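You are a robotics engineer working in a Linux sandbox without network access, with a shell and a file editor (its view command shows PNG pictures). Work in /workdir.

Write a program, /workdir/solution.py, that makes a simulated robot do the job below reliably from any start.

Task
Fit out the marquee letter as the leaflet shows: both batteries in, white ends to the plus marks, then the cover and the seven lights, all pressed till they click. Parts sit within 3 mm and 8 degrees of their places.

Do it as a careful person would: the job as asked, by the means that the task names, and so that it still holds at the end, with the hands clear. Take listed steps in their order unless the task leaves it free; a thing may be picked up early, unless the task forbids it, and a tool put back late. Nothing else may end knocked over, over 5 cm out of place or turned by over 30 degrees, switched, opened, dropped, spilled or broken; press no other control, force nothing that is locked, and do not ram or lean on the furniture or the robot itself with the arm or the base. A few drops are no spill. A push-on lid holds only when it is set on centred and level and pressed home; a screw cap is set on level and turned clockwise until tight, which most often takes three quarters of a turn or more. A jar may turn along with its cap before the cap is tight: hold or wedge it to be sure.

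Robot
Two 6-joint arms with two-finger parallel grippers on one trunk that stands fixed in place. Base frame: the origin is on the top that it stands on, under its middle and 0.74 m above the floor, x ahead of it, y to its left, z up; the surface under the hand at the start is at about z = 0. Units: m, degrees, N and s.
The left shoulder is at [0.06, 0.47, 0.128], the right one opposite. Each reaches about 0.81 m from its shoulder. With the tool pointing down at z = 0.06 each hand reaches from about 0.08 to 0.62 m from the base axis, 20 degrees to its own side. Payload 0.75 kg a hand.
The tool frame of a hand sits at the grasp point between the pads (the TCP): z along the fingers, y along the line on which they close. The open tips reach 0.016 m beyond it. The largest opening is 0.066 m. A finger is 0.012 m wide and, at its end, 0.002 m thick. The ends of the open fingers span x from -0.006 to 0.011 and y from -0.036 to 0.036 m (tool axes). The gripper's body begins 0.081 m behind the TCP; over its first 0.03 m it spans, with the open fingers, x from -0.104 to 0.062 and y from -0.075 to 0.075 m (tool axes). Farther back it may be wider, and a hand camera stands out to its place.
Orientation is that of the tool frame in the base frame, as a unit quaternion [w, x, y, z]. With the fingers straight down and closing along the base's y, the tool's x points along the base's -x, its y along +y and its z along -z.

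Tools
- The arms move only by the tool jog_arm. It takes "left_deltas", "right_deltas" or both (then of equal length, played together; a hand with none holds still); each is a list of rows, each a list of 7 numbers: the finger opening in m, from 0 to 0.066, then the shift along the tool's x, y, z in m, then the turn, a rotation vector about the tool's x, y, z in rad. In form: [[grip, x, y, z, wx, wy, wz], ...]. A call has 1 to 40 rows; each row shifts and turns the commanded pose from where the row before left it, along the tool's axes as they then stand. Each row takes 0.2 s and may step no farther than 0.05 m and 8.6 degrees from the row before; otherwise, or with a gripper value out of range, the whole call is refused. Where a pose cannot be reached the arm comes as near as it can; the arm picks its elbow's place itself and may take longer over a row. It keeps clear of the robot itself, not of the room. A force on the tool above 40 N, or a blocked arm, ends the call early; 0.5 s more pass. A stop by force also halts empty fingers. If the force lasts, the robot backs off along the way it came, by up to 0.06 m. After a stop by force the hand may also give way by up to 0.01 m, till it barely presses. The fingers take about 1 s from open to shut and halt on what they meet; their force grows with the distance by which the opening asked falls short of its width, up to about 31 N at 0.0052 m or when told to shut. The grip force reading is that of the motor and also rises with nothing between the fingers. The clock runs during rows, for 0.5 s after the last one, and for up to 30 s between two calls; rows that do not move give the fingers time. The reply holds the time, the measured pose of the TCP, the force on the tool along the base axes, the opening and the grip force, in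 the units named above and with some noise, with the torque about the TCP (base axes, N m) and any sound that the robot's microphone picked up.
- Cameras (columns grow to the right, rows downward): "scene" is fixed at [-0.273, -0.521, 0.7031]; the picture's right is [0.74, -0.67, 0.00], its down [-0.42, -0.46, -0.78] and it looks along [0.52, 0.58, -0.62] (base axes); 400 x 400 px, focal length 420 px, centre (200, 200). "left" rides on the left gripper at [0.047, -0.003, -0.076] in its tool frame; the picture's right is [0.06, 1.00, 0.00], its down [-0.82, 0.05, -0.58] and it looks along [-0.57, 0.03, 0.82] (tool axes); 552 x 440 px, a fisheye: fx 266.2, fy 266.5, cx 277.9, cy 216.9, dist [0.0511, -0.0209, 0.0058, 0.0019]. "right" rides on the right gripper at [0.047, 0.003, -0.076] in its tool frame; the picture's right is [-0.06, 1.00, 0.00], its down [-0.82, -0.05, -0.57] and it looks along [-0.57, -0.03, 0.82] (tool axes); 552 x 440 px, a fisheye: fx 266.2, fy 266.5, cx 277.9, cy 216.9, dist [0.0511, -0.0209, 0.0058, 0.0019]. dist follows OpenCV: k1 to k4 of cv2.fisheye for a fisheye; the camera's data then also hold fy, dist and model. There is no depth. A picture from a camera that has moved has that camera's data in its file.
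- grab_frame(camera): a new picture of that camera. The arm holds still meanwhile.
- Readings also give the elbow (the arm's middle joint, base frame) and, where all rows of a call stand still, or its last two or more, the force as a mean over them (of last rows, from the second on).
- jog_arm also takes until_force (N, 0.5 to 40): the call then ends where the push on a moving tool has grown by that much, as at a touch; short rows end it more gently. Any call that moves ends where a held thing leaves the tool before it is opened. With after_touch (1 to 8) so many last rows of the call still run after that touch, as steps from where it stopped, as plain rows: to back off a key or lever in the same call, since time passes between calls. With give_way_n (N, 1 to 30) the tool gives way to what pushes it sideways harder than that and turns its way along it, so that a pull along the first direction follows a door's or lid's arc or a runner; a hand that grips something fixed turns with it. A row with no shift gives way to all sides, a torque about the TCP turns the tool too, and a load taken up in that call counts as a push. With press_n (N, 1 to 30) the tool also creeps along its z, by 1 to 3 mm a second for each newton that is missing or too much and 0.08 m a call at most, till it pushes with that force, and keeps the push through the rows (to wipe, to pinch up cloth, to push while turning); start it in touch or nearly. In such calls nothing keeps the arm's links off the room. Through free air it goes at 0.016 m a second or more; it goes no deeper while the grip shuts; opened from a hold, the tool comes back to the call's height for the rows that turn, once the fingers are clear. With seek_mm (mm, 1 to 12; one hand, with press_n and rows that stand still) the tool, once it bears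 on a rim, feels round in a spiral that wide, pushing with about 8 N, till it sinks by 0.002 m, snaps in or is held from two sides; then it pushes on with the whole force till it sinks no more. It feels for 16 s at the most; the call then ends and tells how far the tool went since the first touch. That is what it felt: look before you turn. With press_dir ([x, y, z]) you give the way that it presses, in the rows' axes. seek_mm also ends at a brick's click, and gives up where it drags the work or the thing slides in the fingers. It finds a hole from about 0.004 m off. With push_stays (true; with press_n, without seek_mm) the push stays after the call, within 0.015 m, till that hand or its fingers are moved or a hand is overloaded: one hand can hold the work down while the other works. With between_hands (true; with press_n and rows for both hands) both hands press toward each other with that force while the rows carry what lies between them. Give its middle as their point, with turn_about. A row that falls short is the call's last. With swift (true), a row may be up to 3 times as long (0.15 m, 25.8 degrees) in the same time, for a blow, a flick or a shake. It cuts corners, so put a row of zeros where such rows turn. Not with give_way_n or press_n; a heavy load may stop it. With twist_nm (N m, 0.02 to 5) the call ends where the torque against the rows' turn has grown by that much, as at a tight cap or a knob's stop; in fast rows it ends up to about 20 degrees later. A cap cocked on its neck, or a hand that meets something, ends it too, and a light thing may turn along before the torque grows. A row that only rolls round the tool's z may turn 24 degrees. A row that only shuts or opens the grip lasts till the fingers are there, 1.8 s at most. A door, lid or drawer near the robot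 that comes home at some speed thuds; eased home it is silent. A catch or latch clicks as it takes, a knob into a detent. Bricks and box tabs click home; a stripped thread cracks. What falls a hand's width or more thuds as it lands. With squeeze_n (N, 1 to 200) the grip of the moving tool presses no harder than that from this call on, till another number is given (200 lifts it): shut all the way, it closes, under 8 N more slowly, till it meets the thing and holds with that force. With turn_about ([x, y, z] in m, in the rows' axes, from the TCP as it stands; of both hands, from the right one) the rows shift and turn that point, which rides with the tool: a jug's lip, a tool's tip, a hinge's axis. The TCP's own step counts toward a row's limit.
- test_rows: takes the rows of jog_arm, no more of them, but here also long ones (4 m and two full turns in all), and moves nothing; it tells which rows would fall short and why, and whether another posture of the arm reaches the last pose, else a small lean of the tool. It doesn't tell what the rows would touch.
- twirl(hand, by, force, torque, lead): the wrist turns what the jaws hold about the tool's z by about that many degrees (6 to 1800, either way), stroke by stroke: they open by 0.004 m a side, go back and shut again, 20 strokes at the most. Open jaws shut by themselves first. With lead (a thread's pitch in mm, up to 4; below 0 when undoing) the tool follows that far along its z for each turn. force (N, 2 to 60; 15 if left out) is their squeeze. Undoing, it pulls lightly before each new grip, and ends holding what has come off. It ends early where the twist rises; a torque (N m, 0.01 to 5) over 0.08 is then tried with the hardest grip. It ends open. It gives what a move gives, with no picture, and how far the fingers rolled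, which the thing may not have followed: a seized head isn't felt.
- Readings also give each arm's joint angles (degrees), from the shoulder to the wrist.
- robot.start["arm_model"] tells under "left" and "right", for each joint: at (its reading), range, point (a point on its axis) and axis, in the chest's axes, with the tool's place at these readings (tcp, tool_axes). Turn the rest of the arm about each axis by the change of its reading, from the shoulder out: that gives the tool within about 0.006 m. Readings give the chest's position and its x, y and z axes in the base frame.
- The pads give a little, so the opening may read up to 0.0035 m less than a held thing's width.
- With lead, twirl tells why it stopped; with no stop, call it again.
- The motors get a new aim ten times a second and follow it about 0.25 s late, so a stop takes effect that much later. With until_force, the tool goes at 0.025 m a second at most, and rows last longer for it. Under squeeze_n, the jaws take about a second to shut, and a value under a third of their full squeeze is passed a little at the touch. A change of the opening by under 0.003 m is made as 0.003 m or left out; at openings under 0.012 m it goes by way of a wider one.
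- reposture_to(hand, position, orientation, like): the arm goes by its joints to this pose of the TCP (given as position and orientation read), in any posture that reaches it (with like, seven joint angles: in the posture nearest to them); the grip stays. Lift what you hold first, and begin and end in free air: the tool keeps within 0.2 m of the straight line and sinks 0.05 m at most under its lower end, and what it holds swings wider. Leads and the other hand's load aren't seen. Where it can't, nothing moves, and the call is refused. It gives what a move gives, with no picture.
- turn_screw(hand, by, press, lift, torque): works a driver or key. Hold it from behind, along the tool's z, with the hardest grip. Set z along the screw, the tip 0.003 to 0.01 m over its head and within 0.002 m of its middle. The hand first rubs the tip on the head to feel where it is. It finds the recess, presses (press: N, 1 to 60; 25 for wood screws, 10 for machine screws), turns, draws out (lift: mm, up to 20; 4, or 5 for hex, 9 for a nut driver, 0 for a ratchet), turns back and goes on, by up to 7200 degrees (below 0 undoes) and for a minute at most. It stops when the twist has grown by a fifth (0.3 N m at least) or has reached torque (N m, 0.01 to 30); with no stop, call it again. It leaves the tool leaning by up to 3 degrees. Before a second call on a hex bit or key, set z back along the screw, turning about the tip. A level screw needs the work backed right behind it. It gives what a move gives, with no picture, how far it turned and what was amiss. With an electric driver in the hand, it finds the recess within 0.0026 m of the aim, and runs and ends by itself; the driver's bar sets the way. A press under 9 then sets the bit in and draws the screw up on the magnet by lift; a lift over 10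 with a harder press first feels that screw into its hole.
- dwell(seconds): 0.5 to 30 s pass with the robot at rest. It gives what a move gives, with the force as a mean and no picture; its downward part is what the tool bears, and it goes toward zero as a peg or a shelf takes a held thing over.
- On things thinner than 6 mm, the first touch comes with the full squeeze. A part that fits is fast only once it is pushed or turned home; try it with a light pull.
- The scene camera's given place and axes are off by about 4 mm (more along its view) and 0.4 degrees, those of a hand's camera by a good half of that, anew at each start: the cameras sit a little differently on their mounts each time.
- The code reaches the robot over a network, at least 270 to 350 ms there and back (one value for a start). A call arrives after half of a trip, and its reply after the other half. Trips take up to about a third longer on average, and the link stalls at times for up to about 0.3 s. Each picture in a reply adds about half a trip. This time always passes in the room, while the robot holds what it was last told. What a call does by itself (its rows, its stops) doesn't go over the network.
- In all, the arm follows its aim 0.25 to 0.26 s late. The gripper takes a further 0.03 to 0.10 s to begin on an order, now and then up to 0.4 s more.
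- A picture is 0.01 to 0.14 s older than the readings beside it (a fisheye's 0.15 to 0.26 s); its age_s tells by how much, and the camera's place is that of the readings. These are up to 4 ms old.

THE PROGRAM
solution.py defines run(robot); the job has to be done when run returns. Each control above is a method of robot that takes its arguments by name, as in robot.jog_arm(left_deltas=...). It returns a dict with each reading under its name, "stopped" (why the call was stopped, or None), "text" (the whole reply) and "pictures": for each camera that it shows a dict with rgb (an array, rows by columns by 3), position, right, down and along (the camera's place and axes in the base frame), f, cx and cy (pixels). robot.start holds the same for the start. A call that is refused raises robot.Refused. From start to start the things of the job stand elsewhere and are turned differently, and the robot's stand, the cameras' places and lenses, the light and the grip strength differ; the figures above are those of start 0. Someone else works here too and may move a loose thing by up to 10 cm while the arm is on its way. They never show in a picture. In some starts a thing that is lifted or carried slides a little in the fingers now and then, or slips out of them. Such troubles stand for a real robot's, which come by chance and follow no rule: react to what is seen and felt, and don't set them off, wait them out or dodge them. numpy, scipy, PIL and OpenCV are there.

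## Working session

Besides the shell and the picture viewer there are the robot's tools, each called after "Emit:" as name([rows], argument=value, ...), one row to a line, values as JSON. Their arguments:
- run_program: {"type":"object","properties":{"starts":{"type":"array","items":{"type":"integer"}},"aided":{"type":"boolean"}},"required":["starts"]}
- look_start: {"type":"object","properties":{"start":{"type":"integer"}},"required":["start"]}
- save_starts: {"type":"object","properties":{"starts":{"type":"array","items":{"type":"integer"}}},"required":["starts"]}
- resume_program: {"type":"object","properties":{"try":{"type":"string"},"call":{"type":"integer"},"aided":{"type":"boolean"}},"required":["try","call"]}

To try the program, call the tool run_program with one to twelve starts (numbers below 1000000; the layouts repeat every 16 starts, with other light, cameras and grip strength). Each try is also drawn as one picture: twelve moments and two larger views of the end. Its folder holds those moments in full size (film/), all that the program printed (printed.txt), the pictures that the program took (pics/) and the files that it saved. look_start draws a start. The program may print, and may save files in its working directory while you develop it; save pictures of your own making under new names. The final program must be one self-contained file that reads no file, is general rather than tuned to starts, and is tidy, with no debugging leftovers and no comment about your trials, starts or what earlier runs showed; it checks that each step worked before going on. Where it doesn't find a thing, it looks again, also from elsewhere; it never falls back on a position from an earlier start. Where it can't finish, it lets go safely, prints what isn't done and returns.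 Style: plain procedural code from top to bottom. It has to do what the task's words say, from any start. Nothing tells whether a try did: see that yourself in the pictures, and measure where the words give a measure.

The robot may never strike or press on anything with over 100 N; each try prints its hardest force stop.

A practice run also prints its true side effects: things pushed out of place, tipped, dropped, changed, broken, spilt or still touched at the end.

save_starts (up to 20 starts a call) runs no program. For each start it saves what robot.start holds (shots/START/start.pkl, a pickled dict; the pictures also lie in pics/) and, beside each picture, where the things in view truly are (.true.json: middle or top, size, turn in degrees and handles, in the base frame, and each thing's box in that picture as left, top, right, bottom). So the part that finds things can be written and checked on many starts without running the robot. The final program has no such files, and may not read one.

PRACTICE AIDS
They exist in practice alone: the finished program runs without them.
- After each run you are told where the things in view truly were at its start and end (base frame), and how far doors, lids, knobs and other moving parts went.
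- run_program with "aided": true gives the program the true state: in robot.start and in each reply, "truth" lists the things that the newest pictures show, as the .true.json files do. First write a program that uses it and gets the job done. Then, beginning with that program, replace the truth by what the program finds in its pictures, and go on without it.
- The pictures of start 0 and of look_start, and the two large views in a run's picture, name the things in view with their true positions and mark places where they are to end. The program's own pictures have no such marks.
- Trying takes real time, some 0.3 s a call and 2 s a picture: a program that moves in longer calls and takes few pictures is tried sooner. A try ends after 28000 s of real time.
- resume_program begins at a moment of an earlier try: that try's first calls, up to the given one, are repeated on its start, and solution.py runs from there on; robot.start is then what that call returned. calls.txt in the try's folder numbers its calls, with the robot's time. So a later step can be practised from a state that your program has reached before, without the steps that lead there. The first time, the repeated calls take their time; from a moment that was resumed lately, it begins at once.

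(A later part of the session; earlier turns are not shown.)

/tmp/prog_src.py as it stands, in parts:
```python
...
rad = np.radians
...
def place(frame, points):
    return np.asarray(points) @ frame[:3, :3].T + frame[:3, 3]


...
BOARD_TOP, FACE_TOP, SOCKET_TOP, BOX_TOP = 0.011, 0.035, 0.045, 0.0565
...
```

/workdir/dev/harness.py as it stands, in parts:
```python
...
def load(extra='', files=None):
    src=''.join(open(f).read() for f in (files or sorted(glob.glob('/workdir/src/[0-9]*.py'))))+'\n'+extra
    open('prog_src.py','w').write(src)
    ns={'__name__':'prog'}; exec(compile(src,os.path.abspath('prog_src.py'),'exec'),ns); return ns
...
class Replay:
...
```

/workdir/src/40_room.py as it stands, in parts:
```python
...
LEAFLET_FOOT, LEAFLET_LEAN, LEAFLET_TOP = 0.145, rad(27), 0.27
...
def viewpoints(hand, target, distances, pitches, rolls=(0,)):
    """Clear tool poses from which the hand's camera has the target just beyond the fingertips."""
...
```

```bash
cd /workdir; cat src/40_room.py src/50_find.py; cat dev/x0.py dev/x3.py dev/harness.py dev/off.py dev/use.sh
```

```text
# ---------------------------------------------------------------- keeping clear

# Blocks in the letter's frame: x from, x to, y from, y to, top.
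BATTERY_BOX = (-0.111, -0.053, -0.034, 0.034, BOX_TOP)
BLOCKS = [(-0.134, 0.136, -0.3, 0.3, BOARD_TOP), (-0.072, 0.002, -0.267, -0.135, 0.023),
          (-0.117, -0.049, -0.092, 0.092, FACE_TOP), (0.012, 0.056, -0.03, 0.03, FACE_TOP),
          (-0.049, 0.117, 0.03, 0.076, FACE_TOP), (-0.049, 0.117, -0.076, -0.03, FACE_TOP),
          (-0.029, 0.041, 0.076, 0.097, 0.023), (-0.029, 0.041, -0.097, -0.076, 0.023),
          (0.117, 0.127, 0.036, 0.07, 0.023), (0.117, 0.127, -0.07, -0.036, 0.023),
          (-0.127, -0.117, -0.085, 0.085, 0.023), BATTERY_BOX]
BLOCKS += [(x - 0.0105, x + 0.0105, y - 0.003, y + 0.003, 0.023) for x in (-0.024, -0.069) for y in (0.168, 0.202)]
BLOCKS += [(x - 0.003, x + 0.003, 0.165, 0.205, 0.015) for x in (-0.024, -0.069)]
RACK_HOLES = [(-0.013, -0.167 - 0.034 * i) for i in range(3)] + [(-0.057, -0.15 - 0.034 * i) for i in range(4)]
LEAFLET_FOOT, LEAFLET_LEAN, LEAFLET_TOP = 0.145, rad(27), 0.27


def ground(point):
    """The height of what lies under a point."""
    x, y, _ = place(inverse(S.letter), point)
    return max([0.0] + [top for x0, x1, y0, y1, top in BLOCKS if x0 <= x <= x1 and y0 <= y <= y1])


def part_rods(kind, frame):
    """A part as rods with round ends: two points and a radius."""
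    if kind == "battery":
        rods = [(-Z * 0.019, Z * 0.019, 0.008)]
    elif kind == "cover":
        rods = [(np.array([-0.03, y, -0.003]), np.array([0.03, y, -0.003]), 0.006) for y in np.linspace(-0.025, 0.025, 6)]
        rods.append((np.array([-0.01, 0, 0.006]), np.array([0.01, 0, 0.006]), 0.008))
    else:
        rods = [(Z * 0, Z * 0, GLOBE), (Z * 0.009, Z * 0.014, COLLAR), (Z * 0.018, Z * (STEM_END - STEM), STEM)]
    return [(place(frame, a), place(frame, b), radius) for a, b, radius in rods]


def part_balls(kind, frame):
    """A part as balls: rows of x, y, z and radius."""
    return np.array([[*point, radius] for a, b, radius in part_rods(kind, frame)
                     for point in np.linspace(a, b, int(norm(b - a) / 0.009) + 2)])


def hand_balls(opening):
    """The hand as balls in the tool's frame, with more to spare the farther from the fingertips."""
    balls = []
    for side in (-1, 1):
        for z in (0.0155, 0.012, 0.008, 0.003, -0.003, -0.01, -0.02, -0.03):
            low, high, thick = (np.interp(-z, [-row[0] for row in FINGER], [row[i] for row in FINGER]) for i in (1, 2, 3))
            balls += [(x, side * (opening / 2 + 0.0008 + y), z, 0.0005 + 0.06 * (0.016 - z))
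                      for x in np.linspace(low + 0.0005, high - 0.0005, 3) for y in (0, thick - 0.001)]
        balls += [(0, side * (opening / 2 + y), z, 0.022) for y in (0.02, 0.032) for z in (-0.05, -0.07)]
    balls += [(x, y, -0.098, 0.022) for x in (-0.045, -0.015, 0.015) for y in np.linspace(-0.06, 0.06, 6)]
    balls += [(x, y, -0.11, 0.026) for x in (-0.085, -0.06) for y in (-0.015, 0.015)]
    balls += [(0.047, y, z, 0.02) for y in (-0.006, 0.006) for z in (-0.084, -0.1)]
    balls += [(0, 0, z, 0.05) for z in (-0.14, -0.17, -0.2)]
    return np.array(balls)


def rod_distance(points, a, b):
    along = b - a
    share = np.clip(((points - a) * along).sum(-1) / ((along * along).sum(-1) + 1e-12), 0, 1)
    return norm(points - a - share[..., None] * along, axis=-1)


def elbows(hand, q):
    upper = q[..., 1] + ELBOW_OFFSET
    return S.shoulder[hand] + UPPER_ARM * np.stack([np.sin(upper) * np.cos(q[..., 0]), np.sin(upper) * np.sin(q[..., 0]),
                                                    np.cos(upper)], -1)


def robot_rods(hand):
    """The trunk, both arms' feet and the other arm."""
    other = HANDS[hand == "left"]
    tool = true_pose(other)
    elbow, wrist = elbows(other, joints(other, tool)), place(tool, -Z * HAND_LENGTH)
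    rods = [(Z * 0.0, Z * 0.04, 0.058), (Z * 0.04, np.array([-0.12, 0, 0.6]), 0.04), (S.shoulder[other], elbow, 0.07),
            (elbow, wrist, 0.07), (wrist, place(tool, -Z * 0.08), 0.13)]
    for shoulder in S.shoulder.values():
        rods += [(shoulder * [1, 1, 0], shoulder, 0.075), (shoulder * [1, 1, 0] - Z * 0.14, shoulder * [1, 1, 0] - Z * 0.14, 0.19)]
    return rods


def room_distance(points, rods, blocks):
    """How far each point is from the table, the blocks and the rods, up to 0.06 m."""
    distance = np.minimum(points[:, 2], 0.06)
    low, high = points.min(0) - 0.06, points.max(0) + 0.06
    if S.letter is not None:
        local = place(inverse(S.letter), points)
        sheet = (LEAFLET_FOOT - local[:, 0]) * np.cos(LEAFLET_LEAN) + local[:, 2] * np.sin(LEAFLET_LEAN)
        distance = np.minimum(distance, np.maximum(sheet, local[:, 2] - LEAFLET_TOP))
        near = np.flatnonzero(local[:, 2] < BOX_TOP + 0.06)
        x, y, z = local[near].T
        for x0, x1, y0, y1, top in blocks:
            gaps = np.stack([np.maximum(x0 - x, x - x1), np.maximum(y0 - y, y - y1), z - top])
            distance[near] = np.minimum(distance[near], norm(np.maximum(gaps, 0), axis=0) + np.minimum(gaps.max(0), 0))
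    for a, b, radius in rods:
        if (np.maximum(a, b) + radius > low).all() and (np.minimum(a, b) - radius < high).all():
            near = np.flatnonzero(points[:, 2] < max(a[2], b[2]) + radius + 0.06)
            distance[near] = np.minimum(distance[near], rod_distance(points[near], a, b) - radius)
    return distance


def room_rods(hand, but=None):
    rods = robot_rods(hand)
    for part in S.parts + S.fitted:
        if part is not but and part is not S.held:
            rods += part_rods(part.kind, part.frame)
    if S.letter is not None:
        rods += [(place(S.letter, [x, y, 0.03]), place(S.letter, [x, y, 0.038]), 0.0095) for _, x, y in SOCKETS]
    return rods


def clearance(hand, tools, balls, rods, blocks=BLOCKS):
    """For a stack of tool poses, the least gap between the arm and the room; below 0 out of reach."""
    q = joints(hand, tools)
    gaps = np.full(len(tools), -1.0)
    usable = np.flatnonzero(joint_margin(q) > 0)
    if len(usable):
        tools, elbow = tools[usable], elbows(hand, q[usable])[:, None]
        points = np.einsum("nij,mj->nmi", tools[:, :3, :3], balls[:, :3]) + tools[:, None, :3, 3]
        own = (rod_distance(points, S.shoulder[hand], elbow) - 0.04 - balls[:, 3]).min(1)
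        wrist = (tools[:, :3, 3] - tools[:, :3, 2] * HAND_LENGTH)[:, None]
        points = np.concatenate([points, wrist + (elbow - wrist) * np.linspace(0.2, 1, 5)[:, None]], 1)
        distance = room_distance(points.reshape(-1, 3), rods, blocks).reshape(len(tools), -1)
        gaps[usable] = np.minimum(own, (distance - np.r_[balls[:, 3], [0.05] * 5]).min(1))
    return gaps


def carried_balls(hand):
    if S.held is not None and S.held.hand == hand:
        return np.vstack([hand_balls(S.opening[hand]), part_balls(S.held.kind, S.held.in_hand)])
    return hand_balls(S.opening[hand])


def by_joints(hand, start, end):
    """Tool poses from one pose to another with all joints turning evenly."""
    first, last = joints(hand, start), joints(hand, end)
    count = int(max(abs(last - first).max() / 0.11, 1))
    while True:
        path = [chain(hand, first + (last - first) * i / count)[0] for i in range(count + 1)]
        if all(norm(step[:3]) < 0.03 and norm(step[3:]) < 0.125 for step in map(difference, path, path[1:])):
            return path[1:]
        count += 1 + count // 8


def route(hand, goal):
    """A clear way to the goal, as true tool poses: direct, over raised points or by a high one."""
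    start, balls, rods = true_pose(hand), carried_balls(hand), room_rods(hand)
    ends = clearance(hand, np.array([start, goal]), balls, rods)
    ways = [[start, goal]]
    for rise in (0.04, 0.08, 0.13):
        ways += [[start, shifted(start, Z * rise), goal], [start, shifted(goal, Z * rise), goal],
                 [start, shifted(start, Z * rise), shifted(goal, Z * rise), goal]]
    for rise in (0.0, 0.05):
        for share in (0.5, 0.0, 1.0):
            waist, roll = (joints(hand, start) * (1 - share) + joints(hand, goal) * share)[[0, 5]]
            for posture in ((0, 80, 0, 100), (-25, 105, 0, 100), (10, 55, 0, 105)):
                high = chain(hand, np.r_[waist, rad(posture), roll])[0]
                ways.append([start, shifted(start, Z * rise), high, shifted(goal, Z * rise), goal])
    for wanted in (0.015, 0.006):
        for way in ways:
            path = [frame for a, b in zip(way, way[1:]) for frame in by_joints(hand, a, b)]
            points = np.array([frame[:3, 3] for frame in path])
            needed = np.minimum(wanted, np.minimum(*(gap - 0.002 + 0.15 * norm(points - end[:3, 3], axis=1)
                                                     for gap, end in zip(ends, (start, goal)))))
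            if (clearance(hand, np.array(path), balls, rods) > needed).all():
                return path
    return None


def travel(hand, goal, rest=3):
    path = route(hand, goal)
    if path is None:
        raise Trouble("no clear way for the %s hand" % hand)
    readings = [reading_for(hand, frame) for frame in path]
    if play(hand, straight(read_pose(hand), readings[0], 0.035) + readings[1:], rest):
        raise Trouble("the %s hand was stopped on its way" % hand)


def side_of(hand):
    return 1 if hand == "left" else -1


def park(hand):
    goal = pose([0.27, 0.47 * side_of(hand), 0.24], downward(0))
    if norm(true_pose(hand)[:3, 3] - goal[:3, 3]) > 0.03:
        travel(hand, goal, rest=0)


def viewpoints(hand, target, distances, pitches, rolls=(0,)):
    """Clear tool poses from which the hand's camera has the target just beyond the fingertips."""
    tools = np.array([pose(target - axes @ (CAMERA + distance * np.array([-0.3, 0, 0.95])), axes)
                      for axes in (downward(yaw, pitch, roll) for yaw in range(0, 360, 20) for pitch in pitches for roll in rolls)
                      for distance in distances])
    tools = tools[joint_margin(joints(hand, tools)) > rad(6)]
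    if not len(tools):
        return tools
    return tools[clearance(hand, tools, carried_balls(hand), room_rods(hand)) > 0.02]


# ---------------------------------------------------------------- finding the parts

def colour_mask(view, kind):
    hsv = cv2.cvtColor(cv2.GaussianBlur(view.rgb, (3, 3), 0.7) / 255, cv2.COLOR_RGB2HSV)
    low, high, saturation = {"yellow": (36, 62, 0.66), "green": (105, 165, 0.45), "blue": (208, 242, 0.5),
                             "battery": (255, 305, 0.33)}[kind]
    mask = (hsv[..., 0] > low) & (hsv[..., 0] < high) & (hsv[..., 1] > saturation) & (hsv[..., 2] > 0.14)
    return cv2.morphologyEx(mask.astype(np.uint8), cv2.MORPH_CLOSE, np.ones((3, 3), np.uint8))


def on_level(eye, sight, height):
    return eye + sight * ((height - eye[2]) / np.minimum(sight[..., 2:], -0.05))


def in_work_area(point):
    return -0.08 < point[0] and abs(point[1]) < 0.52 and place(inverse(S.letter), point)[0] < LEAFLET_FOOT + 0.015


def blobs(view, kind):
    """Lines of sight to the patches of a part's colour that are about its size."""
    camera = true_camera(view)
    count, labels = cv2.connectedComponents(colour_mask(view, kind))
    found = []
    for label in range(1, count):
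        patch = (labels == label).astype(np.uint8)
        if patch.sum() < 25:
            continue
        depth = cv2.distanceTransform(cv2.morphologyEx(patch, cv2.MORPH_CLOSE, np.ones((5, 5), np.uint8)), cv2.DIST_L2, 5)
        pixels = np.argwhere(patch)[:, ::-1].astype(float)
        while depth.max() > 2:
            row, column = np.unravel_index(depth.argmax(), depth.shape)
            radius = depth[row, column]
            mine = pixels if kind == "battery" else pixels[norm(pixels - (column, row), axis=1) < 1.35 * radius + 1]
            sight = unit(rays(view, camera, mine).mean(0))
            point = on_level(camera[:3, 3], sight, 0.02)
            size = radius / view.focal[0] * norm(point - camera[:3, 3]) / (CELL if kind == "battery" else GLOBE)
            if 0.6 < size < 1.6 and sight[2] < -0.4 and in_work_area(point):
                found.append(SimpleNamespace(view=view, eye=camera[:3, 3], sight=sight))
            if kind == "battery":
                break
            cv2.circle(depth, (int(column), int(row)), int(1.5 * radius), 0, -1)
    return found


def crossing(lines, height, doubt):
    """The point nearest to the lines of sight, and about at the given height."""
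    normal, pull = np.outer(Z, Z) / doubt ** 2, Z * height / doubt ** 2
    for line in lines:
        across = (np.eye(3) - np.outer(line.sight, line.sight)) / 0.002 ** 2
        normal, pull = normal + across, pull + across @ line.eye
    return np.linalg.solve(normal, pull)


def gather(lines):
    """Group lines of sight that meet in one place, the best supported first."""
    groups = []
    while lines:
        eyes, sights = np.array([line.eye for line in lines]), np.array([line.sight for line in lines])
        points = np.concatenate([on_level(eyes, sights, height) for height in (0.02, 0.01, 0.03, 0.042, 0.053, 0.064)])
        misses = norm(np.cross(points[:, None] - eyes, sights), axis=-1)
        best = np.argmax(np.maximum(0, 1 - (misses / 0.008) ** 2).sum(1) - 0.2 * abs(points[:, 2] - 0.02) / 0.04)
        group = [line for line, miss in zip(lines, misses[best]) if miss < 0.008]
        lines = [line for line, miss in zip(lines, misses[best]) if miss >= 0.008]
        groups.append((crossing(group, points[best, 2], 0.01), group))
    return groups


def heading_scores(kind, anchor, directions, shots):
    """How well a part's white end shows in each direction from the middle of its coloured body."""
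    stations, flanks = ((0.0125, 0.016, 0.021, 0.025), (0.0095, 0.0095, 0.0065, 0.0065))
    if kind == "battery":
        stations, flanks = (0.021, 0.025, 0.029), (0.0095,) * 3
    scores = np.zeros(len(directions))
    for view, camera in shots:
        white, eye = channel(view, "white"), camera[:3, 3]
        spine = anchor + directions[:, None] * np.array(stations)[:, None]
        aside = unit(np.cross(directions, eye - anchor))[:, None] * np.array(flanks)[:, None]
        middle, left, right = (sample(white, project(view, camera, spine + offset)) for offset in (0, aside, -aside))
        gain = np.clip((2 * middle - left - right - abs(left - right) / 2) / (middle + 20), -0.6, 0.6)
        gain *= ~behind_ball(spine, anchor, GLOBE, eye) * (sample(view.blind, project(view, camera, spine), 1.0) == 0)
        scores += gain.mean(1)
        if kind == "battery":
            body = anchor + directions[:, None] * np.array([-0.014, -0.007, 0.007, 0.014])[:, None]
            scores += sample(colour_mask(view, kind).astype(np.float32), project(view, camera, body)).mean(1)
    return scores


def standing_in(point, holes, height):
    """The index of the hole in which a light with its globe at this point stands, if any."""
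    local = place(inverse(S.letter), point)
    for index, (x, y) in enumerate(holes):
        if np.hypot(local[0] - x, local[1] - y) < 0.006 and -0.006 < local[2] - height - COLLAR_END < 0.011:
            return index
    return None


UPRIGHT = np.diag([1.0, -1.0, -1.0])
LOOSELY = np.r_[[0.006] * 3, [0.3] * 3]


def pose_of_rod(kind, anchor, shots):
    """The frame of a light or battery whose coloured body is at the anchor, and how well it fits."""
    if kind != "battery" and (standing_in(anchor, RACK_HOLES, 0.023) is not None
                              or standing_in(anchor, [socket[1:] for socket in SOCKETS], SOCKET_TOP) is not None):
        frame, _ = fit_part(kind, pose(anchor, UPRIGHT), shots, np.r_[[0.006] * 3, [0.001] * 3], only=kind)
        return fit_part(kind, frame, shots, np.r_[[0.006] * 3, [0.001] * 3], (2,), only=kind)
    usual = 0.0 if kind == "battery" else rad(-13)
    slopes, headings = (a.ravel() for a in np.meshgrid(usual + rad([0, 15, -15, 30, -30, 48]), rad(np.arange(0, 360, 8))))
    directions = np.c_[np.cos(slopes) * np.cos(headings), np.cos(slopes) * np.sin(headings), np.sin(slopes)]
    scores = heading_scores(kind, anchor, directions, shots) - 0.25 * abs(slopes - usual)
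    fits = []
    for _ in range(2):
        direction = directions[scores.argmax()]
        scores[directions @ direction > 0.85] = -9
        guess = pose(anchor + direction * (CELL_HALF - CELL_BAND) / 2 * (kind == "battery"), swing(Z, direction))
        fits.append(fit_part(kind, guess, shots, LOOSELY, (4, 2.5, 2)))
    return fits[1] if fits[1][1] > fits[0][1] + 0.08 else fits[0]


def best_shots(views, point, count):
    """The views that show the point nearest and without the fingers in the way."""
    shots = [(view, true_camera(view)) for view in views]
    ring = point + 0.012 * np.array([X, -X, Y, -Y, 0 * X])
    shots = [(view, camera) for view, camera in shots if (sample(view.blind, project(view, camera, ring), 1.0) == 0).mean() > 0.7]
    return sorted(shots, key=lambda shot: norm(shot[1][:3, 3] - point) / max(0.1, unit(shot[1][:3, 3] - point)[2]))[:count]


def find_rods(kind, views):
    found = []
    for anchor, group in gather([line for view in views for line in blobs(view, kind)]):
        shots = best_shots([line.view for line in group], anchor, 4)
        if shots and len(group) >= 0.3 * len(best_shots(views, anchor, 6)):
            frame, quality = pose_of_rod(kind, anchor, shots)
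            if quality > 0.4 and -0.002 < frame[2, 3] < 0.08:
                found.append(SimpleNamespace(kind=kind, frame=frame, merit=quality * min(len(group), 3)))
    return found


def find_covers(views):
    """Dark plates of the cover's size, brighter round all four sides."""
    cell, middle, half = 0.002, np.array([0.25, 0.0]), 0.48
    total = weight = 0
    for view in views:
        grey, seen = from_above(view, view.rgb.mean(-1), BOARD_TOP + PLATE_TOP, middle, half, cell)
        steps = np.arange(-half, half, cell)
        eye = true_camera(view)[:3, 3]
        near = eye[2] ** 4 / ((middle[0] + steps[:, None] - eye[0]) ** 2 + (middle[1] + steps - eye[1]) ** 2 + eye[2] ** 2) ** 4
        total, weight = total + np.log(grey + 5) * seen * near, weight + seen * near
    shade = (total / (weight + 1e-9)).astype(np.float32)
    shade[weight < 1] = np.median(shade[weight >= 1])
    u, v = (np.indices((61, 61)) - 30) * cell
    scores = []
    for yaw in rad(np.arange(0, 180, 10)):
        a, b = u * np.cos(yaw) + v * np.sin(yaw), v * np.cos(yaw) - u * np.sin(yaw)
        sides = []
        for along, across, (length, breadth) in ((a, b, PLATE), (-a, b, PLATE), (b, a, PLATE[::-1]), (-b, a, PLATE[::-1])):
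            inside = (along > length - 0.01) & (along < length - 0.001) & (abs(across) < breadth - 0.002)
            outside = (along > length + 0.002) & (along < length + 0.008) & (abs(across) < breadth)
            sides.append(cv2.filter2D(shade, -1, (outside / outside.sum() - inside / inside.sum()).astype(np.float32)))
        scores.append(np.min(sides, 0) + np.mean(sides, 0))
    best, found = np.max(scores, 0), []
    for _ in range(4):
        where = np.unravel_index(best.argmax(), best.shape)
        point = np.r_[middle - half + np.array(where) * cell, 0]
        point[2] = ground(point) + PLATE_TOP
        shots = best_shots(views, point, 4)
        if best[where] > 0.2 and shots and in_work_area(point) and norm(point[:2] - place(S.letter, [BOX_X, 0, 0])[:2]) > 0.04:
            guess = pose(point, turn(Z * rad(10 * np.argmax([score[where] for score in scores]))))
            frame, quality = fit_part("cover", guess, shots, np.r_[[0.006] * 3, 0.03, 0.03, 0.2])
            if quality > 0.35:
                found.append(SimpleNamespace(kind="cover", frame=frame, merit=quality + best[where]))
        cv2.circle(best, (int(where[1]), int(where[0])), 25, 0, -1)
    return found


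def find_parts(kind, views):
    found = sorted(find_covers(views) if kind == "cover" else find_rods(kind, views), key=lambda part: -part.merit)
    kept = []
    for part in found:
        if all(norm(part.frame[:3, 3] - other.frame[:3, 3]) > 0.012 for other in kept + S.fitted if other.kind == kind):
            kept.append(part)
    return kept


def look_from(hand, tool):
    """Go there and take a picture; if it shows the letter, learn from that as well."""
    travel(hand, tool)
    view = look(hand)
    sight_letter(view, true_camera(view))
    return view


def meet_letter(hand):
    """Find the letter with this hand's camera, then see it from many postures to learn the arm's errors."""
    side = side_of(hand)
    for x, y, yaw in ((0.24, 0.08, -30), (0.24, 0.2, -80), (0.2, 0.0, -60), (0.3, 0.1, -120), (0.22, 0.3, -60)):
        travel(hand, pose([x, y * side, 0.25], downward(yaw * side, -12)))
        view = look(hand)
        guess = spot_letter(view)
        if guess is not None:
            S.letter = S.letter if S.sightings else guess
            if sight_letter(view, S.letter @ inverse(guess) @ true_camera(view), (20, 12, 7, 4, 3, 2)):
                break
    else:
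        raise Trouble("the %s camera does not find the letter" % hand)
    views = [view]
    tools = viewpoints(hand, place(S.letter, [0, 0, FACE_TOP]), (0.2, 0.27, 0.34), (-25, -5, 20, 40), (-20, 0, 20))
    tools = tools[tools[:, 2, 3] > 0.12]
    postures = joints(hand, tools) * [3, 1.5, 1.5, 1, 1, 0.4]
    novelty = norm(postures - joints(hand, view.reading) * [3, 1.5, 1.5, 1, 1, 0.4], axis=1)
    while len(views) < 9 and novelty.max() > 0:
        best = novelty.argmax()
        novelty = np.minimum(novelty, norm(postures - postures[best], axis=1))
        if route(hand, tools[best]) is not None:
            travel(hand, tools[best])
            view = look(hand)
            sight_letter(view, true_camera(view), (30, 20, 12, 7, 4, 3, 2)[min(len(views) - 1, 2):])
            views.append(view)
    return views


def scan_side(hand):
    """Pictures that cover the table on this hand's side."""
    views = []
    for x, y in ((0.37, 0.17), (0.33, 0.33), (0.21, 0.33), (0.23, 0.2), (0.1, 0.2)):
        tools = viewpoints(hand, np.array([x, y * side_of(hand), 0.01]), (0.28,), (-20, -5, 10))
        if len(tools):
            effort = abs(joints(hand, tools) - joints(hand, read_pose(hand))).sum(1) * 0.15 - tools[:, 2, 3] * 30
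            views.append(look_from(hand, tools[effort.argmin()]))
    return views
def begin(robot):
    S.robot, S.reply, S.clicks, S.sightings, S.filled = robot, robot.start, 0, [], set()
    S.letter, S.parts, S.fitted, S.held = None, [], [], None
    chest = pose(robot.start["chest position"], np.array(robot.start["chest axes"]).T)
    S.shoulder = {h: place(chest, robot.start["arm_model"][h]["point"][1]) for h in HANDS}
    S.errors = {h: np.zeros(len(ARM_SPREAD)) for h in HANDS}
    S.lag = {h: np.zeros(6) for h in HANDS}
    S.opening = {h: 0.066 for h in HANDS}
    np.set_printoptions(precision=2,suppress=True,linewidth=200)
def dump(name,**kw):
    import pickle; pickle.dump(dict({k:v for k,v in vars(S).items() if k!='robot'},**kw),open(name,'wb'))
def run(robot):
    begin(robot); views=[]
    park('left')
    for h in ('right','left'):
        views+=meet_letter(h); views+=scan_side(h); park(h)
        print(h,len(views),len(S.sightings),S.letter[:3,3]*1000,np.degrees(turn_of(S.letter)),S.errors[h][:3]*1000,np.degrees(S.errors[h][3:13]),S.errors[h][13:16]*1000,np.degrees(S.errors[h][16:]))
    r=np.array([difference(S.letter@v.seen_from,true_camera(v)) for v in S.sightings]); print(r[:,:3].std(0)*1000,np.degrees(r[:,3:].std(0)))
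    for v in views: v.rgb=v.rgb.astype(np.uint8); v.blind=v.blind.astype(np.uint8); v.channels={}
    dump('state.pkl',views=views)
"""Development harness: logs every call, or replays a log."""
import pickle, glob, time, sys, builtins, os, gzip
import numpy as np
def load(extra='', files=None):
    src=''.join(open(f).read() for f in (files or sorted(glob.glob('/workdir/src/[0-9]*.py'))))+'\n'+extra
    open('prog_src.py','w').write(src)
    ns={'__name__':'prog'}; exec(compile(src,os.path.abspath('prog_src.py'),'exec'),ns); return ns
class Logger:
    def __init__(s,robot):
        s._r=robot; s.start=robot.start; s.Refused=robot.Refused; s._f=open('log.pkl','wb'); s.n=0; s.truth=robot.start.get('truth'); s._w(('start',{},robot.start))
    def _w(s,e): pickle.dump(e,s._f); s._f.flush()
    def __getattr__(s,name):
        def call(**kw):
            r=getattr(s._r,name)(**kw); s.n+=1; s._w((name,kw,r))
            if r.get('truth'): s.truth=r['truth']
            return r
        return call
def entries(run):
    f=open(glob.glob(f'/workdir/runs/{run}/log.pkl')[0],'rb'); out=[]
    while True:
        try: out.append(pickle.load(f))
        except EOFError: return out
class End(Exception): pass
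class Replay:
    class Refused(Exception): pass
    def __init__(s,run): s.e=entries(run); s.start=s.e[0][2]; s.n=0; s.truth=s.start.get('truth')
    def __getattr__(s,name):
        def call(**kw):
            s.n+=1
            if s.n>=len(s.e) or s.e[s.n][0]!=name: raise End(f'call {s.n}: {name}')
            r=s.e[s.n][2]
            if r.get('truth'): s.truth=r['truth']
            return r
        return call
import sys,os; sys.path.insert(0,'/workdir/dev')
import harness, pickle, cv2, numpy as np
os.chdir('/tmp'); globals().update({k:v for k,v in harness.load().items() if not k.startswith('__')})
np.set_printoptions(precision=2,suppress=True,linewidth=200)
def save(n,im): cv2.imwrite('/workdir/v/'+n+'.png',np.clip(im,0,255).astype(np.uint8)[...,::-1])
def grid(ims,cols):
    ims=list(ims)
    while len(ims)%cols: ims.append(np.zeros_like(ims[0]))
    return np.vstack([np.hstack(ims[i:i+cols]) for i in range(0,len(ims),cols)])
def virt(v,cam,c,half,n=400,up=Z,pts=()):
    """a virtual pinhole view centred on c"""
    z=unit(c-cam[:3,3]); x=unit(np.cross(z,up)); y=np.cross(z,x); s=np.linspace(-half,half,n)
    P=c+s[None,:,None]*x+s[:,None,None]*y; uv=project(v,cam,P).astype(np.float32)
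    im=np.ascontiguousarray(cv2.remap(v.rgb,uv[...,0],uv[...,1],cv2.INTER_CUBIC))
    for Q,col in pts:
        d=np.asarray(Q)-cam[:3,3]; d=d/(d@z)[:,None]*norm(c-cam[:3,3])+cam[:3,3]-c
        for a,b in zip(d@x,d@y): cv2.circle(im,(int(round((a/half+1)*(n-1)/2)),int(round((b/half+1)*(n-1)/2))),1,col,-1)
    return im
import harness as _h
NS=fit_part.__globals__
def overlay(kind,F,v,cam,half=.035,n=360,up=Z):
    pts=[(place(F,p[0]),(255,0,0) if nm=='white' else (255,0,255)) for nm,p in outline(kind,place(inverse(F),cam[:3,3])) if len(p[0])]
    return virt(v,cam,F[:3,3],half,n,up,pts)
def resid(kind,F,shots):
    out={}
    for v,cam in shots:
        for i,(nm,(p,inw,t)) in enumerate(outline(kind,place(inverse(F),cam[:3,3]))):
            if not len(p): continue
            P=place(F,p); u,nn=image_normals(v,cam,P,inw@F[:3,:3].T,t@F[:3,:3].T); o,f=find_edges(v,channel(v,nm),u,nn,2.5,3.5)
            out.setdefault(i,[]).extend((-o*norm(P-cam[:3,3],axis=1)/266*1000)[f])
    return {i:(len(a),round(float(np.median(a)),2),round(float(np.std(a)),2)) for i,a in out.items() if len(a)}
#!/bin/bash
# make solution.py a logging wrapper round src/*.py plus an optional extra file
cat > /workdir/solution.py <<EOT
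import sys; sys.path.insert(0,'/workdir/dev')
import harness
def run(robot):
    out=open('out.txt','w',buffering=1); sys.stdout=out
    ns=harness.load(''.join(open('/workdir/dev/'+f).read() for f in '$*'.split()))
    ns['run'](harness.Logger(robot))
EOT
```

```bash
cd /workdir; python - <<'E'
import re
p='src/40_room.py'; s=open(p).read()
s=s.replace('''up to 0.06 m."""
    distance = np.minimum(points[:, 2], 0.06)
    low, high = points.min(0) - 0.06, points.max(0) + 0.06''','''up to FAR."""
    distance = np.minimum(points[:, 2], FAR)
    low, high = points.min(0) - FAR, points.max(0) + FAR''')
s=s.replace("near = np.flatnonzero(local[:, 2] < BOX_TOP + 0.06)","near = np.flatnonzero(local[:, 2] < BOX_TOP + FAR)")
s=s.replace("max(a[2], b[2]) + radius + 0.06)","max(a[2], b[2]) + radius + FAR)")
s=s.replace("LEAFLET_FOOT, LEAFLET_LEAN, LEAFLET_TOP = 0.145, rad(27), 0.27","LEAFLET_FOOT, LEAFLET_LEAN, LEAFLET_TOP = 0.145, rad(27), 0.27\nFAR = 0.08")
open(p,'w').write(s)
p='src/50_find.py'; s=open(p).read()
s=s.replace("while len(views) < 9 and novelty.max() > 0:","while len(views) < 9 and novelty.any():")
open(p,'w').write(s)
E
cat > /tmp/t1.py <<'E'
import sys; sys.path.insert(0,'/workdir/dev')
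import harness, os, time
os.chdir('/tmp')
ns=harness.load(open('/workdir/dev/x0.py').read()+open('/workdir/dev/x3.py').read())
import numpy as np
r=harness.Replay('009_start1')
try: ns['run'](r)
except harness.End as e: print('end',e)
S=ns['S']; print(S.letter)
globals().update({k:v for k,v in ns.items() if not k.startswith('__')})
t=time.time()
tools = viewpoints('right', place(S.letter, [0, 0, FACE_TOP]), (0.2, 0.27, 0.34), (-25, -5, 20, 40), (-20, 0, 20)); print(len(tools),time.time()-t)
E
ls runs; python /tmp/t1.py
```

```text
002_start1
003_start0
004_start0
004_start16
005_start0
006_start0
007_start0
008_start0
009_start1
009_start2
end call 4: jog_arm
[[ 1.    0.03  0.    0.29]
 [-0.03  1.    0.    0.  ]
 [ 0.    0.    1.    0.  ]
 [ 0.    0.    0.    1.  ]]
287 0.031408071517944336
```

```bash
cd /workdir; dev/use.sh x0.py x3.py; cat solution.py
```

```text
import sys; sys.path.insert(0,'/workdir/dev')
import harness
def run(robot):
    out=open('out.txt','w',buffering=1); sys.stdout=out
    ns=harness.load(''.join(open('/workdir/dev/'+f).read() for f in 'x0.py x3.py'.split()))
    ns['run'](harness.Logger(robot))
```

Emit:
run_program(starts=[0,1,2,3,4,5,6,7])

```text
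start 0: the program ran to its end; ended at 156 s after 61 calls; force stops 0; side effects: none; picture: runs/010_start0/film.png
truly, at the start (base frame, m): purple battery middle [0.223, 0.185, 0.022], turned -90.0 degrees; purple battery middle [0.247, 0.244, 0.018], turned 170.0 degrees; battery cover middle [0.332, 0.213, 0.021], turned 61.0 degrees; yellow globe light middle [0.169, -0.155, 0.02], turned 167.0 degrees; yellow globe light middle [0.345, -0.12, 0.02], turned 72.0 degrees; yellow globe light middle [0.14, -0.206, 0.009], turned 127.0 degrees; yellow globe light middle [0.138, -0.28, 0.009], turned -144.0 degrees; green globe light middle [0.321, -0.223, 0.02], turned -3.0 degrees; green globe light middle [0.344, -0.291, 0.02], turned -33.0 degrees; blue globe light middle [0.279, -0.167, 0.032], turned -90.0 degrees; red marquee letter middle [0.292, 0.0, 0.034], turned -90.0 degrees; marquee work board middle [0.293, 0.0, 0.012], turned -90.0 degrees; marquee leaflet middle [0.555, 0.008, 0.133], turned -89.0 degrees
truly, at the end (base frame, m): purple battery middle [0.223, 0.185, 0.022], turned -90.0 degrees; purple battery middle [0.247, 0.244, 0.018], turned 170.0 degrees; battery cover middle [0.332, 0.213, 0.021], turned 61.0 degrees; yellow globe light middle [0.169, -0.155, 0.02], turned 167.0 degrees; yellow globe light middle [0.345, -0.12, 0.02], turned 72.0 degrees; yellow globe light middle [0.14, -0.206, 0.009], turned 127.0 degrees; yellow globe light middle [0.138, -0.28, 0.009], turned -144.0 degrees; green globe light middle [0.321, -0.223, 0.02], turned -3.0 degrees; green globe light middle [0.344, -0.291, 0.02], turned -33.0 degrees; blue globe light middle [0.279, -0.167, 0.032], turned -90.0 degrees

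start 1: the program ran to its end; ended at 150 s after 61 calls; force stops 0; side effects: none; picture: runs/010_start1/film.png
truly, at the start (base frame, m): purple battery middle [0.288, 0.248, 0.018], turned 97.0 degrees; purple battery middle [0.287, 0.13, 0.018], turned -113.0 degrees; battery cover middle [0.358, 0.214, 0.021], turned 39.0 degrees; yellow globe light middle [0.315, -0.26, 0.02], turned 83.0 degrees; yellow globe light middle [0.319, -0.169, 0.02], turned -136.0 degrees; yellow globe light middle [0.235, -0.218, 0.032], turned -90.0 degrees; yellow globe light middle [0.132, -0.29, 0.009], turned 171.0 degrees; green globe light middle [0.367, -0.273, 0.02], turned 116.0 degrees; green globe light middle [0.182, -0.174, 0.02], turned 71.0 degrees; blue globe light middle [0.38, -0.124, 0.02], turned 46.0 degrees; red marquee letter middle [0.292, 0.0, 0.034], turned -90.0 degrees; marquee work board middle [0.293, 0.0, 0.012], turned -90.0 degrees; marquee leaflet middle [0.575, -0.084, 0.133], turned -93.0 degrees
truly, at the end (base frame, m): purple battery middle [0.288, 0.248, 0.018], turned 97.0 degrees; purple battery middle [0.287, 0.13, 0.018], turned -113.0 degrees; battery cover middle [0.358, 0.214, 0.021], turned 39.0 degrees; yellow globe light middle [0.315, -0.26, 0.02], turned 83.0 degrees; yellow globe light middle [0.319, -0.169, 0.02], turned -136.0 degrees; yellow globe light middle [0.235, -0.218, 0.032], turned -90.0 degrees; yellow globe light middle [0.132, -0.29, 0.009], turned 171.0 degrees; green globe light middle [0.367, -0.273, 0.02], turned 116.0 degrees; green globe light middle [0.182, -0.174, 0.02], turned 71.0 degrees; blue globe light middle [0.38, -0.124, 0.02], turned 46.0 degrees

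start 2: the program ran to its end; ended at 171 s after 61 calls; force stops 0; side effects: none; picture: runs/010_start2/film.png
truly, at the start (base frame, m): purple battery middle [0.188, 0.187, 0.007], turned -100.0 degrees; purple battery middle [0.337, 0.087, 0.018], turned 68.0 degrees; battery cover middle [0.412, 0.108, 0.021], turned 31.0 degrees; yellow globe light middle [0.243, -0.151, 0.02], turned -86.0 degrees; yellow globe light middle [0.329, -0.251, 0.032], turned -90.0 degrees; yellow globe light middle [0.254, -0.253, 0.02], turned 142.0 degrees; yellow globe light middle [0.176, -0.298, 0.009], turned -141.0 degrees; green globe light middle [0.201, -0.179, 0.015], turned 164.0 degrees; green globe light middle [0.231, -0.227, 0.02], turned 7.0 degrees; blue globe light middle [0.366, -0.209, 0.02], turned 149.0 degrees; red marquee letter middle [0.342, -0.05, 0.034], turned -90.0 degrees; marquee work board middle [0.343, -0.05, 0.012], turned -90.0 degrees
truly, at the end (base frame, m): purple battery middle [0.188, 0.187, 0.007], turned -100.0 degrees; purple battery middle [0.337, 0.087, 0.018], turned 68.0 degrees; battery cover middle [0.412, 0.108, 0.021], turned 31.0 degrees; yellow globe light middle [0.243, -0.151, 0.02], turned -86.0 degrees; yellow globe light middle [0.329, -0.251, 0.032], turned -90.0 degrees; yellow globe light middle [0.254, -0.253, 0.02], turned 142.0 degrees; yellow globe light middle [0.176, -0.298, 0.009], turned -141.0 degrees; green globe light middle [0.201, -0.179, 0.015], turned 164.0 degrees; green globe light middle [0.231, -0.227, 0.02], turned 7.0 degrees; blue globe light middle [0.366, -0.209, 0.02], turned 149.0 degrees

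start 3: the program ran to its end; ended at 154 s after 61 calls; force stops 0; side effects: none; picture: runs/010_start3/film.png
truly, at the start (base frame, m): purple battery middle [0.16, 0.246, 0.018], turned -112.0 degrees; purple battery middle [0.215, 0.218, 0.018], turned -157.0 degrees; battery cover middle [0.36, 0.192, 0.021], turned 158.0 degrees; yellow globe light middle [0.205, -0.187, 0.02], turned -139.0 degrees; yellow globe light middle [0.344, -0.223, 0.02], turned -107.0 degrees; yellow globe light middle [0.201, -0.227, 0.02], turned -17.0 degrees; yellow globe light middle [0.132, -0.256, 0.009], turned -168.0 degrees; green globe light middle [0.277, -0.287, 0.02], turned -66.0 degrees; green globe light middle [0.279, -0.235, 0.032], turned -90.0 degrees; blue globe light middle [0.278, -0.122, 0.02], turned 34.0 degrees; red marquee letter middle [0.292, 0.0, 0.034], turned -90.0 degrees; marquee work board middle [0.293, 0.0, 0.012], turned -90.0 degrees; marquee leaflet middle [0.556, 0.073, 0.133], turned -89.0 degrees
truly, at the end (base frame, m): purple battery middle [0.16, 0.246, 0.018], turned -112.0 degrees; purple battery middle [0.215, 0.218, 0.018], turned -157.0 degrees; battery cover middle [0.36, 0.192, 0.021], turned 158.0 degrees; yellow globe light middle [0.205, -0.187, 0.02], turned -139.0 degrees; yellow globe light middle [0.344, -0.223, 0.02], turned -107.0 degrees; yellow globe light middle [0.201, -0.227, 0.02], turned -17.0 degrees; yellow globe light middle [0.132, -0.256, 0.009], turned -168.0 degrees; green globe light middle [0.277, -0.287, 0.02], turned -66.0 degrees; green globe light middle [0.279, -0.235, 0.032], turned -90.0 degrees; blue globe light middle [0.278, -0.122, 0.02], turned 34.0 degrees

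start 4: the program ran to its end; ended at 180 s after 63 calls; force stops 0; side effects: none; picture: runs/010_start4/film.png
truly, at the start (base frame, m): purple battery middle [0.152, 0.274, 0.018], turned -166.0 degrees; purple battery middle [0.212, 0.281, 0.018], turned -80.0 degrees; battery cover middle [0.324, 0.207, 0.021], turned -16.0 degrees; yellow globe light middle [0.174, -0.074, 0.02], turned -101.0 degrees; yellow globe light middle [0.348, -0.089, 0.02], turned -91.0 degrees; yellow globe light middle [0.185, -0.168, 0.032], turned -90.0 degrees; yellow globe light middle [0.167, -0.277, 0.009], turned -68.0 degrees; green globe light middle [0.263, -0.188, 0.021], turned -160.0 degrees; green globe light middle [0.305, -0.261, 0.012], turned -53.0 degrees; blue globe light middle [0.308, -0.137, 0.02], turned -36.0 degrees; red marquee letter middle [0.242, 0.05, 0.034], turned -90.0 degrees; marquee leaflet middle [0.513, 0.049, 0.133], turned -92.0 degrees; marquee work board middle [0.243, 0.05, 0.012], turned -90.0 degrees
truly, at the end (base frame, m): purple battery middle [0.152, 0.274, 0.018], turned -166.0 degrees; purple battery middle [0.212, 0.281, 0.018], turned -80.0 degrees; battery cover middle [0.324, 0.207, 0.021], turned -16.0 degrees; yellow globe light middle [0.174, -0.074, 0.02], turned -101.0 degrees; yellow globe light middle [0.348, -0.089, 0.02], turned -91.0 degrees; yellow globe light middle [0.185, -0.168, 0.032], turned -90.0 degrees; yellow globe light middle [0.167, -0.277, 0.009], turned -68.0 degrees; green globe light middle [0.263, -0.188, 0.021], turned -160.0 degrees; green globe light middle [0.305, -0.261, 0.012], turned -53.0 degrees; blue globe light middle [0.308, -0.137, 0.02], turned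 -36.0 degrees

start 5: the program ran to its end; ended at 163 s after 62 calls; force stops 0; side effects: none; picture: runs/010_start5/film.png
truly, at the start (base frame, m): purple battery middle [0.078, 0.177, 0.007], turned 90.0 degrees; purple battery middle [0.251, 0.192, 0.018], turned 43.0 degrees; battery cover middle [0.369, 0.112, 0.021], turned -136.0 degrees; yellow globe light middle [0.235, -0.2, 0.032], turned -90.0 degrees; yellow globe light middle [0.305, -0.168, 0.02], turned -155.0 degrees; yellow globe light middle [0.139, -0.237, 0.009], turned -178.0 degrees; yellow globe light middle [0.212, -0.401, 0.009], turned -32.0 degrees; green globe light middle [0.264, -0.335, 0.02], turned 95.0 degrees; green globe light middle [0.183, -0.22, 0.02], turned -91.0 degrees; blue globe light middle [0.374, -0.196, 0.02], turned -38.0 degrees; red marquee letter middle [0.292, -0.05, 0.034], turned -90.0 degrees; marquee work board middle [0.293, -0.05, 0.012], turned -90.0 degrees; marquee leaflet middle [0.57, -0.015, 0.133], turned -86.0 degrees
truly, at the end (base frame, m): purple battery middle [0.078, 0.177, 0.007], turned 90.0 degrees; purple battery middle [0.251, 0.192, 0.018], turned 43.0 degrees; battery cover middle [0.369, 0.112, 0.021], turned -136.0 degrees; yellow globe light middle [0.235, -0.2, 0.032], turned -90.0 degrees; yellow globe light middle [0.305, -0.168, 0.02], turned -155.0 degrees; yellow globe light middle [0.139, -0.237, 0.009], turned -178.0 degrees; yellow globe light middle [0.212, -0.401, 0.009], turned -32.0 degrees; green globe light middle [0.264, -0.335, 0.02], turned 95.0 degrees; green globe light middle [0.183, -0.22, 0.02], turned -91.0 degrees; blue globe light middle [0.374, -0.196, 0.02], turned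 -38.0 degrees

start 6: the program ran to its end; ended at 182 s after 64 calls; force stops 0; side effects: none; picture: runs/010_start6/film.png
truly, at the start (base frame, m): purple battery middle [0.11, 0.243, 0.007], turned 38.0 degrees; purple battery middle [0.233, 0.199, 0.018], turned -145.0 degrees; battery cover middle [0.386, 0.12, 0.021], turned -58.0 degrees; yellow globe light middle [0.235, -0.2, 0.032], turned -90.0 degrees; yellow globe light middle [0.344, -0.257, 0.02], turned -2.0 degrees; yellow globe light middle [0.198, -0.231, 0.02], turned 73.0 degrees; yellow globe light middle [0.222, -0.398, 0.009], turned -124.0 degrees; green globe light middle [0.235, -0.234, 0.032], turned -90.0 degrees; green globe light middle [0.265, -0.379, 0.009], turned -139.0 degrees; blue globe light middle [0.377, -0.179, 0.02], turned 51.0 degrees
truly, at the end (base frame, m): purple battery middle [0.11, 0.243, 0.007], turned 38.0 degrees; purple battery middle [0.233, 0.199, 0.018], turned -145.0 degrees; battery cover middle [0.386, 0.12, 0.021], turned -58.0 degrees; yellow globe light middle [0.235, -0.2, 0.032], turned -90.0 degrees; yellow globe light middle [0.344, -0.257, 0.02], turned -2.0 degrees; yellow globe light middle [0.198, -0.231, 0.02], turned 73.0 degrees; yellow globe light middle [0.222, -0.398, 0.009], turned -124.0 degrees; green globe light middle [0.235, -0.234, 0.032], turned -90.0 degrees; green globe light middle [0.265, -0.379, 0.009], turned -139.0 degrees; blue globe light middle [0.377, -0.179, 0.02], turned 51.0 degrees

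start 7: the program crashed; ended at 124 s after 42 calls; force stops 0; side effects: none; picture: runs/010_start7/film.png
truly, at the start (base frame, m): purple battery middle [0.11, 0.18, 0.018], turned -124.0 degrees; purple battery middle [0.224, 0.171, 0.018], turned 3.0 degrees; battery cover middle [0.317, 0.142, 0.021], turned -78.0 degrees; yellow globe light middle [0.113, -0.192, 0.02], turned -123.0 degrees; yellow globe light middle [0.299, -0.275, 0.02], turned -94.0 degrees; yellow globe light middle [0.136, -0.272, 0.02], turned -156.0 degrees; yellow globe light middle [0.197, -0.396, 0.009], turned -74.0 degrees; green globe light middle [0.278, -0.322, 0.02], turned 3.0 degrees; green globe light middle [0.184, -0.172, 0.02], turned 24.0 degrees; blue globe light middle [0.32, -0.169, 0.02], turned 84.0 degrees; red marquee letter middle [0.242, -0.05, 0.034], turned -90.0 degrees; marquee work board middle [0.243, -0.05, 0.012], turned -90.0 degrees; marquee leaflet middle [0.501, 0.003, 0.133], turned -90.0 degrees
truly, at the end (base frame, m): purple battery middle [0.11, 0.18, 0.018], turned -124.0 degrees; purple battery middle [0.224, 0.171, 0.018], turned 3.0 degrees; battery cover middle [0.317, 0.142, 0.021], turned -78.0 degrees; yellow globe light middle [0.113, -0.192, 0.02], turned -123.0 degrees; yellow globe light middle [0.299, -0.275, 0.02], turned -94.0 degrees; yellow globe light middle [0.136, -0.272, 0.02], turned -156.0 degrees; yellow globe light middle [0.197, -0.396, 0.009], turned -74.0 degrees; green globe light middle [0.278, -0.322, 0.02], turned 3.0 degrees; green globe light middle [0.184, -0.172, 0.02], turned 24.0 degrees; blue globe light middle [0.32, -0.169, 0.02], turned 84.0 degrees; red marquee letter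 middle [0.242, -0.05, 0.034], turned -90.0 degrees; marquee work board middle [0.243, -0.05, 0.012], turned -90.0 degrees; marquee leaflet middle [0.501, 0.003, 0.133], turned -90.0 degrees
Traceback (most recent call last):
  File "solution.py", line 6, in run
    ns['run'](harness.Logger(robot))
    ~~~~~~~~~^^^^^^^^^^^^^^^^^^^^^^^
  File "/workdir/runs/010_start7/prog_src.py", line 998, in run
    views+=meet_letter(h); views+=scan_side(h); park(h)
           ~~~~~~~~~~~^^^
  File "/workdir/runs/010_start7/prog_src.py", line 966, in meet_letter
    travel(hand, tools[best])
    ~~~~~~^^^^^^^^^^^^^^^^^^^
  File "/workdir/runs/010_start7/prog_src.py", line 728, in travel
    raise Trouble("the %s hand was stopped on its way" % hand)
prog.Trouble: the left hand was stopped on its way
```

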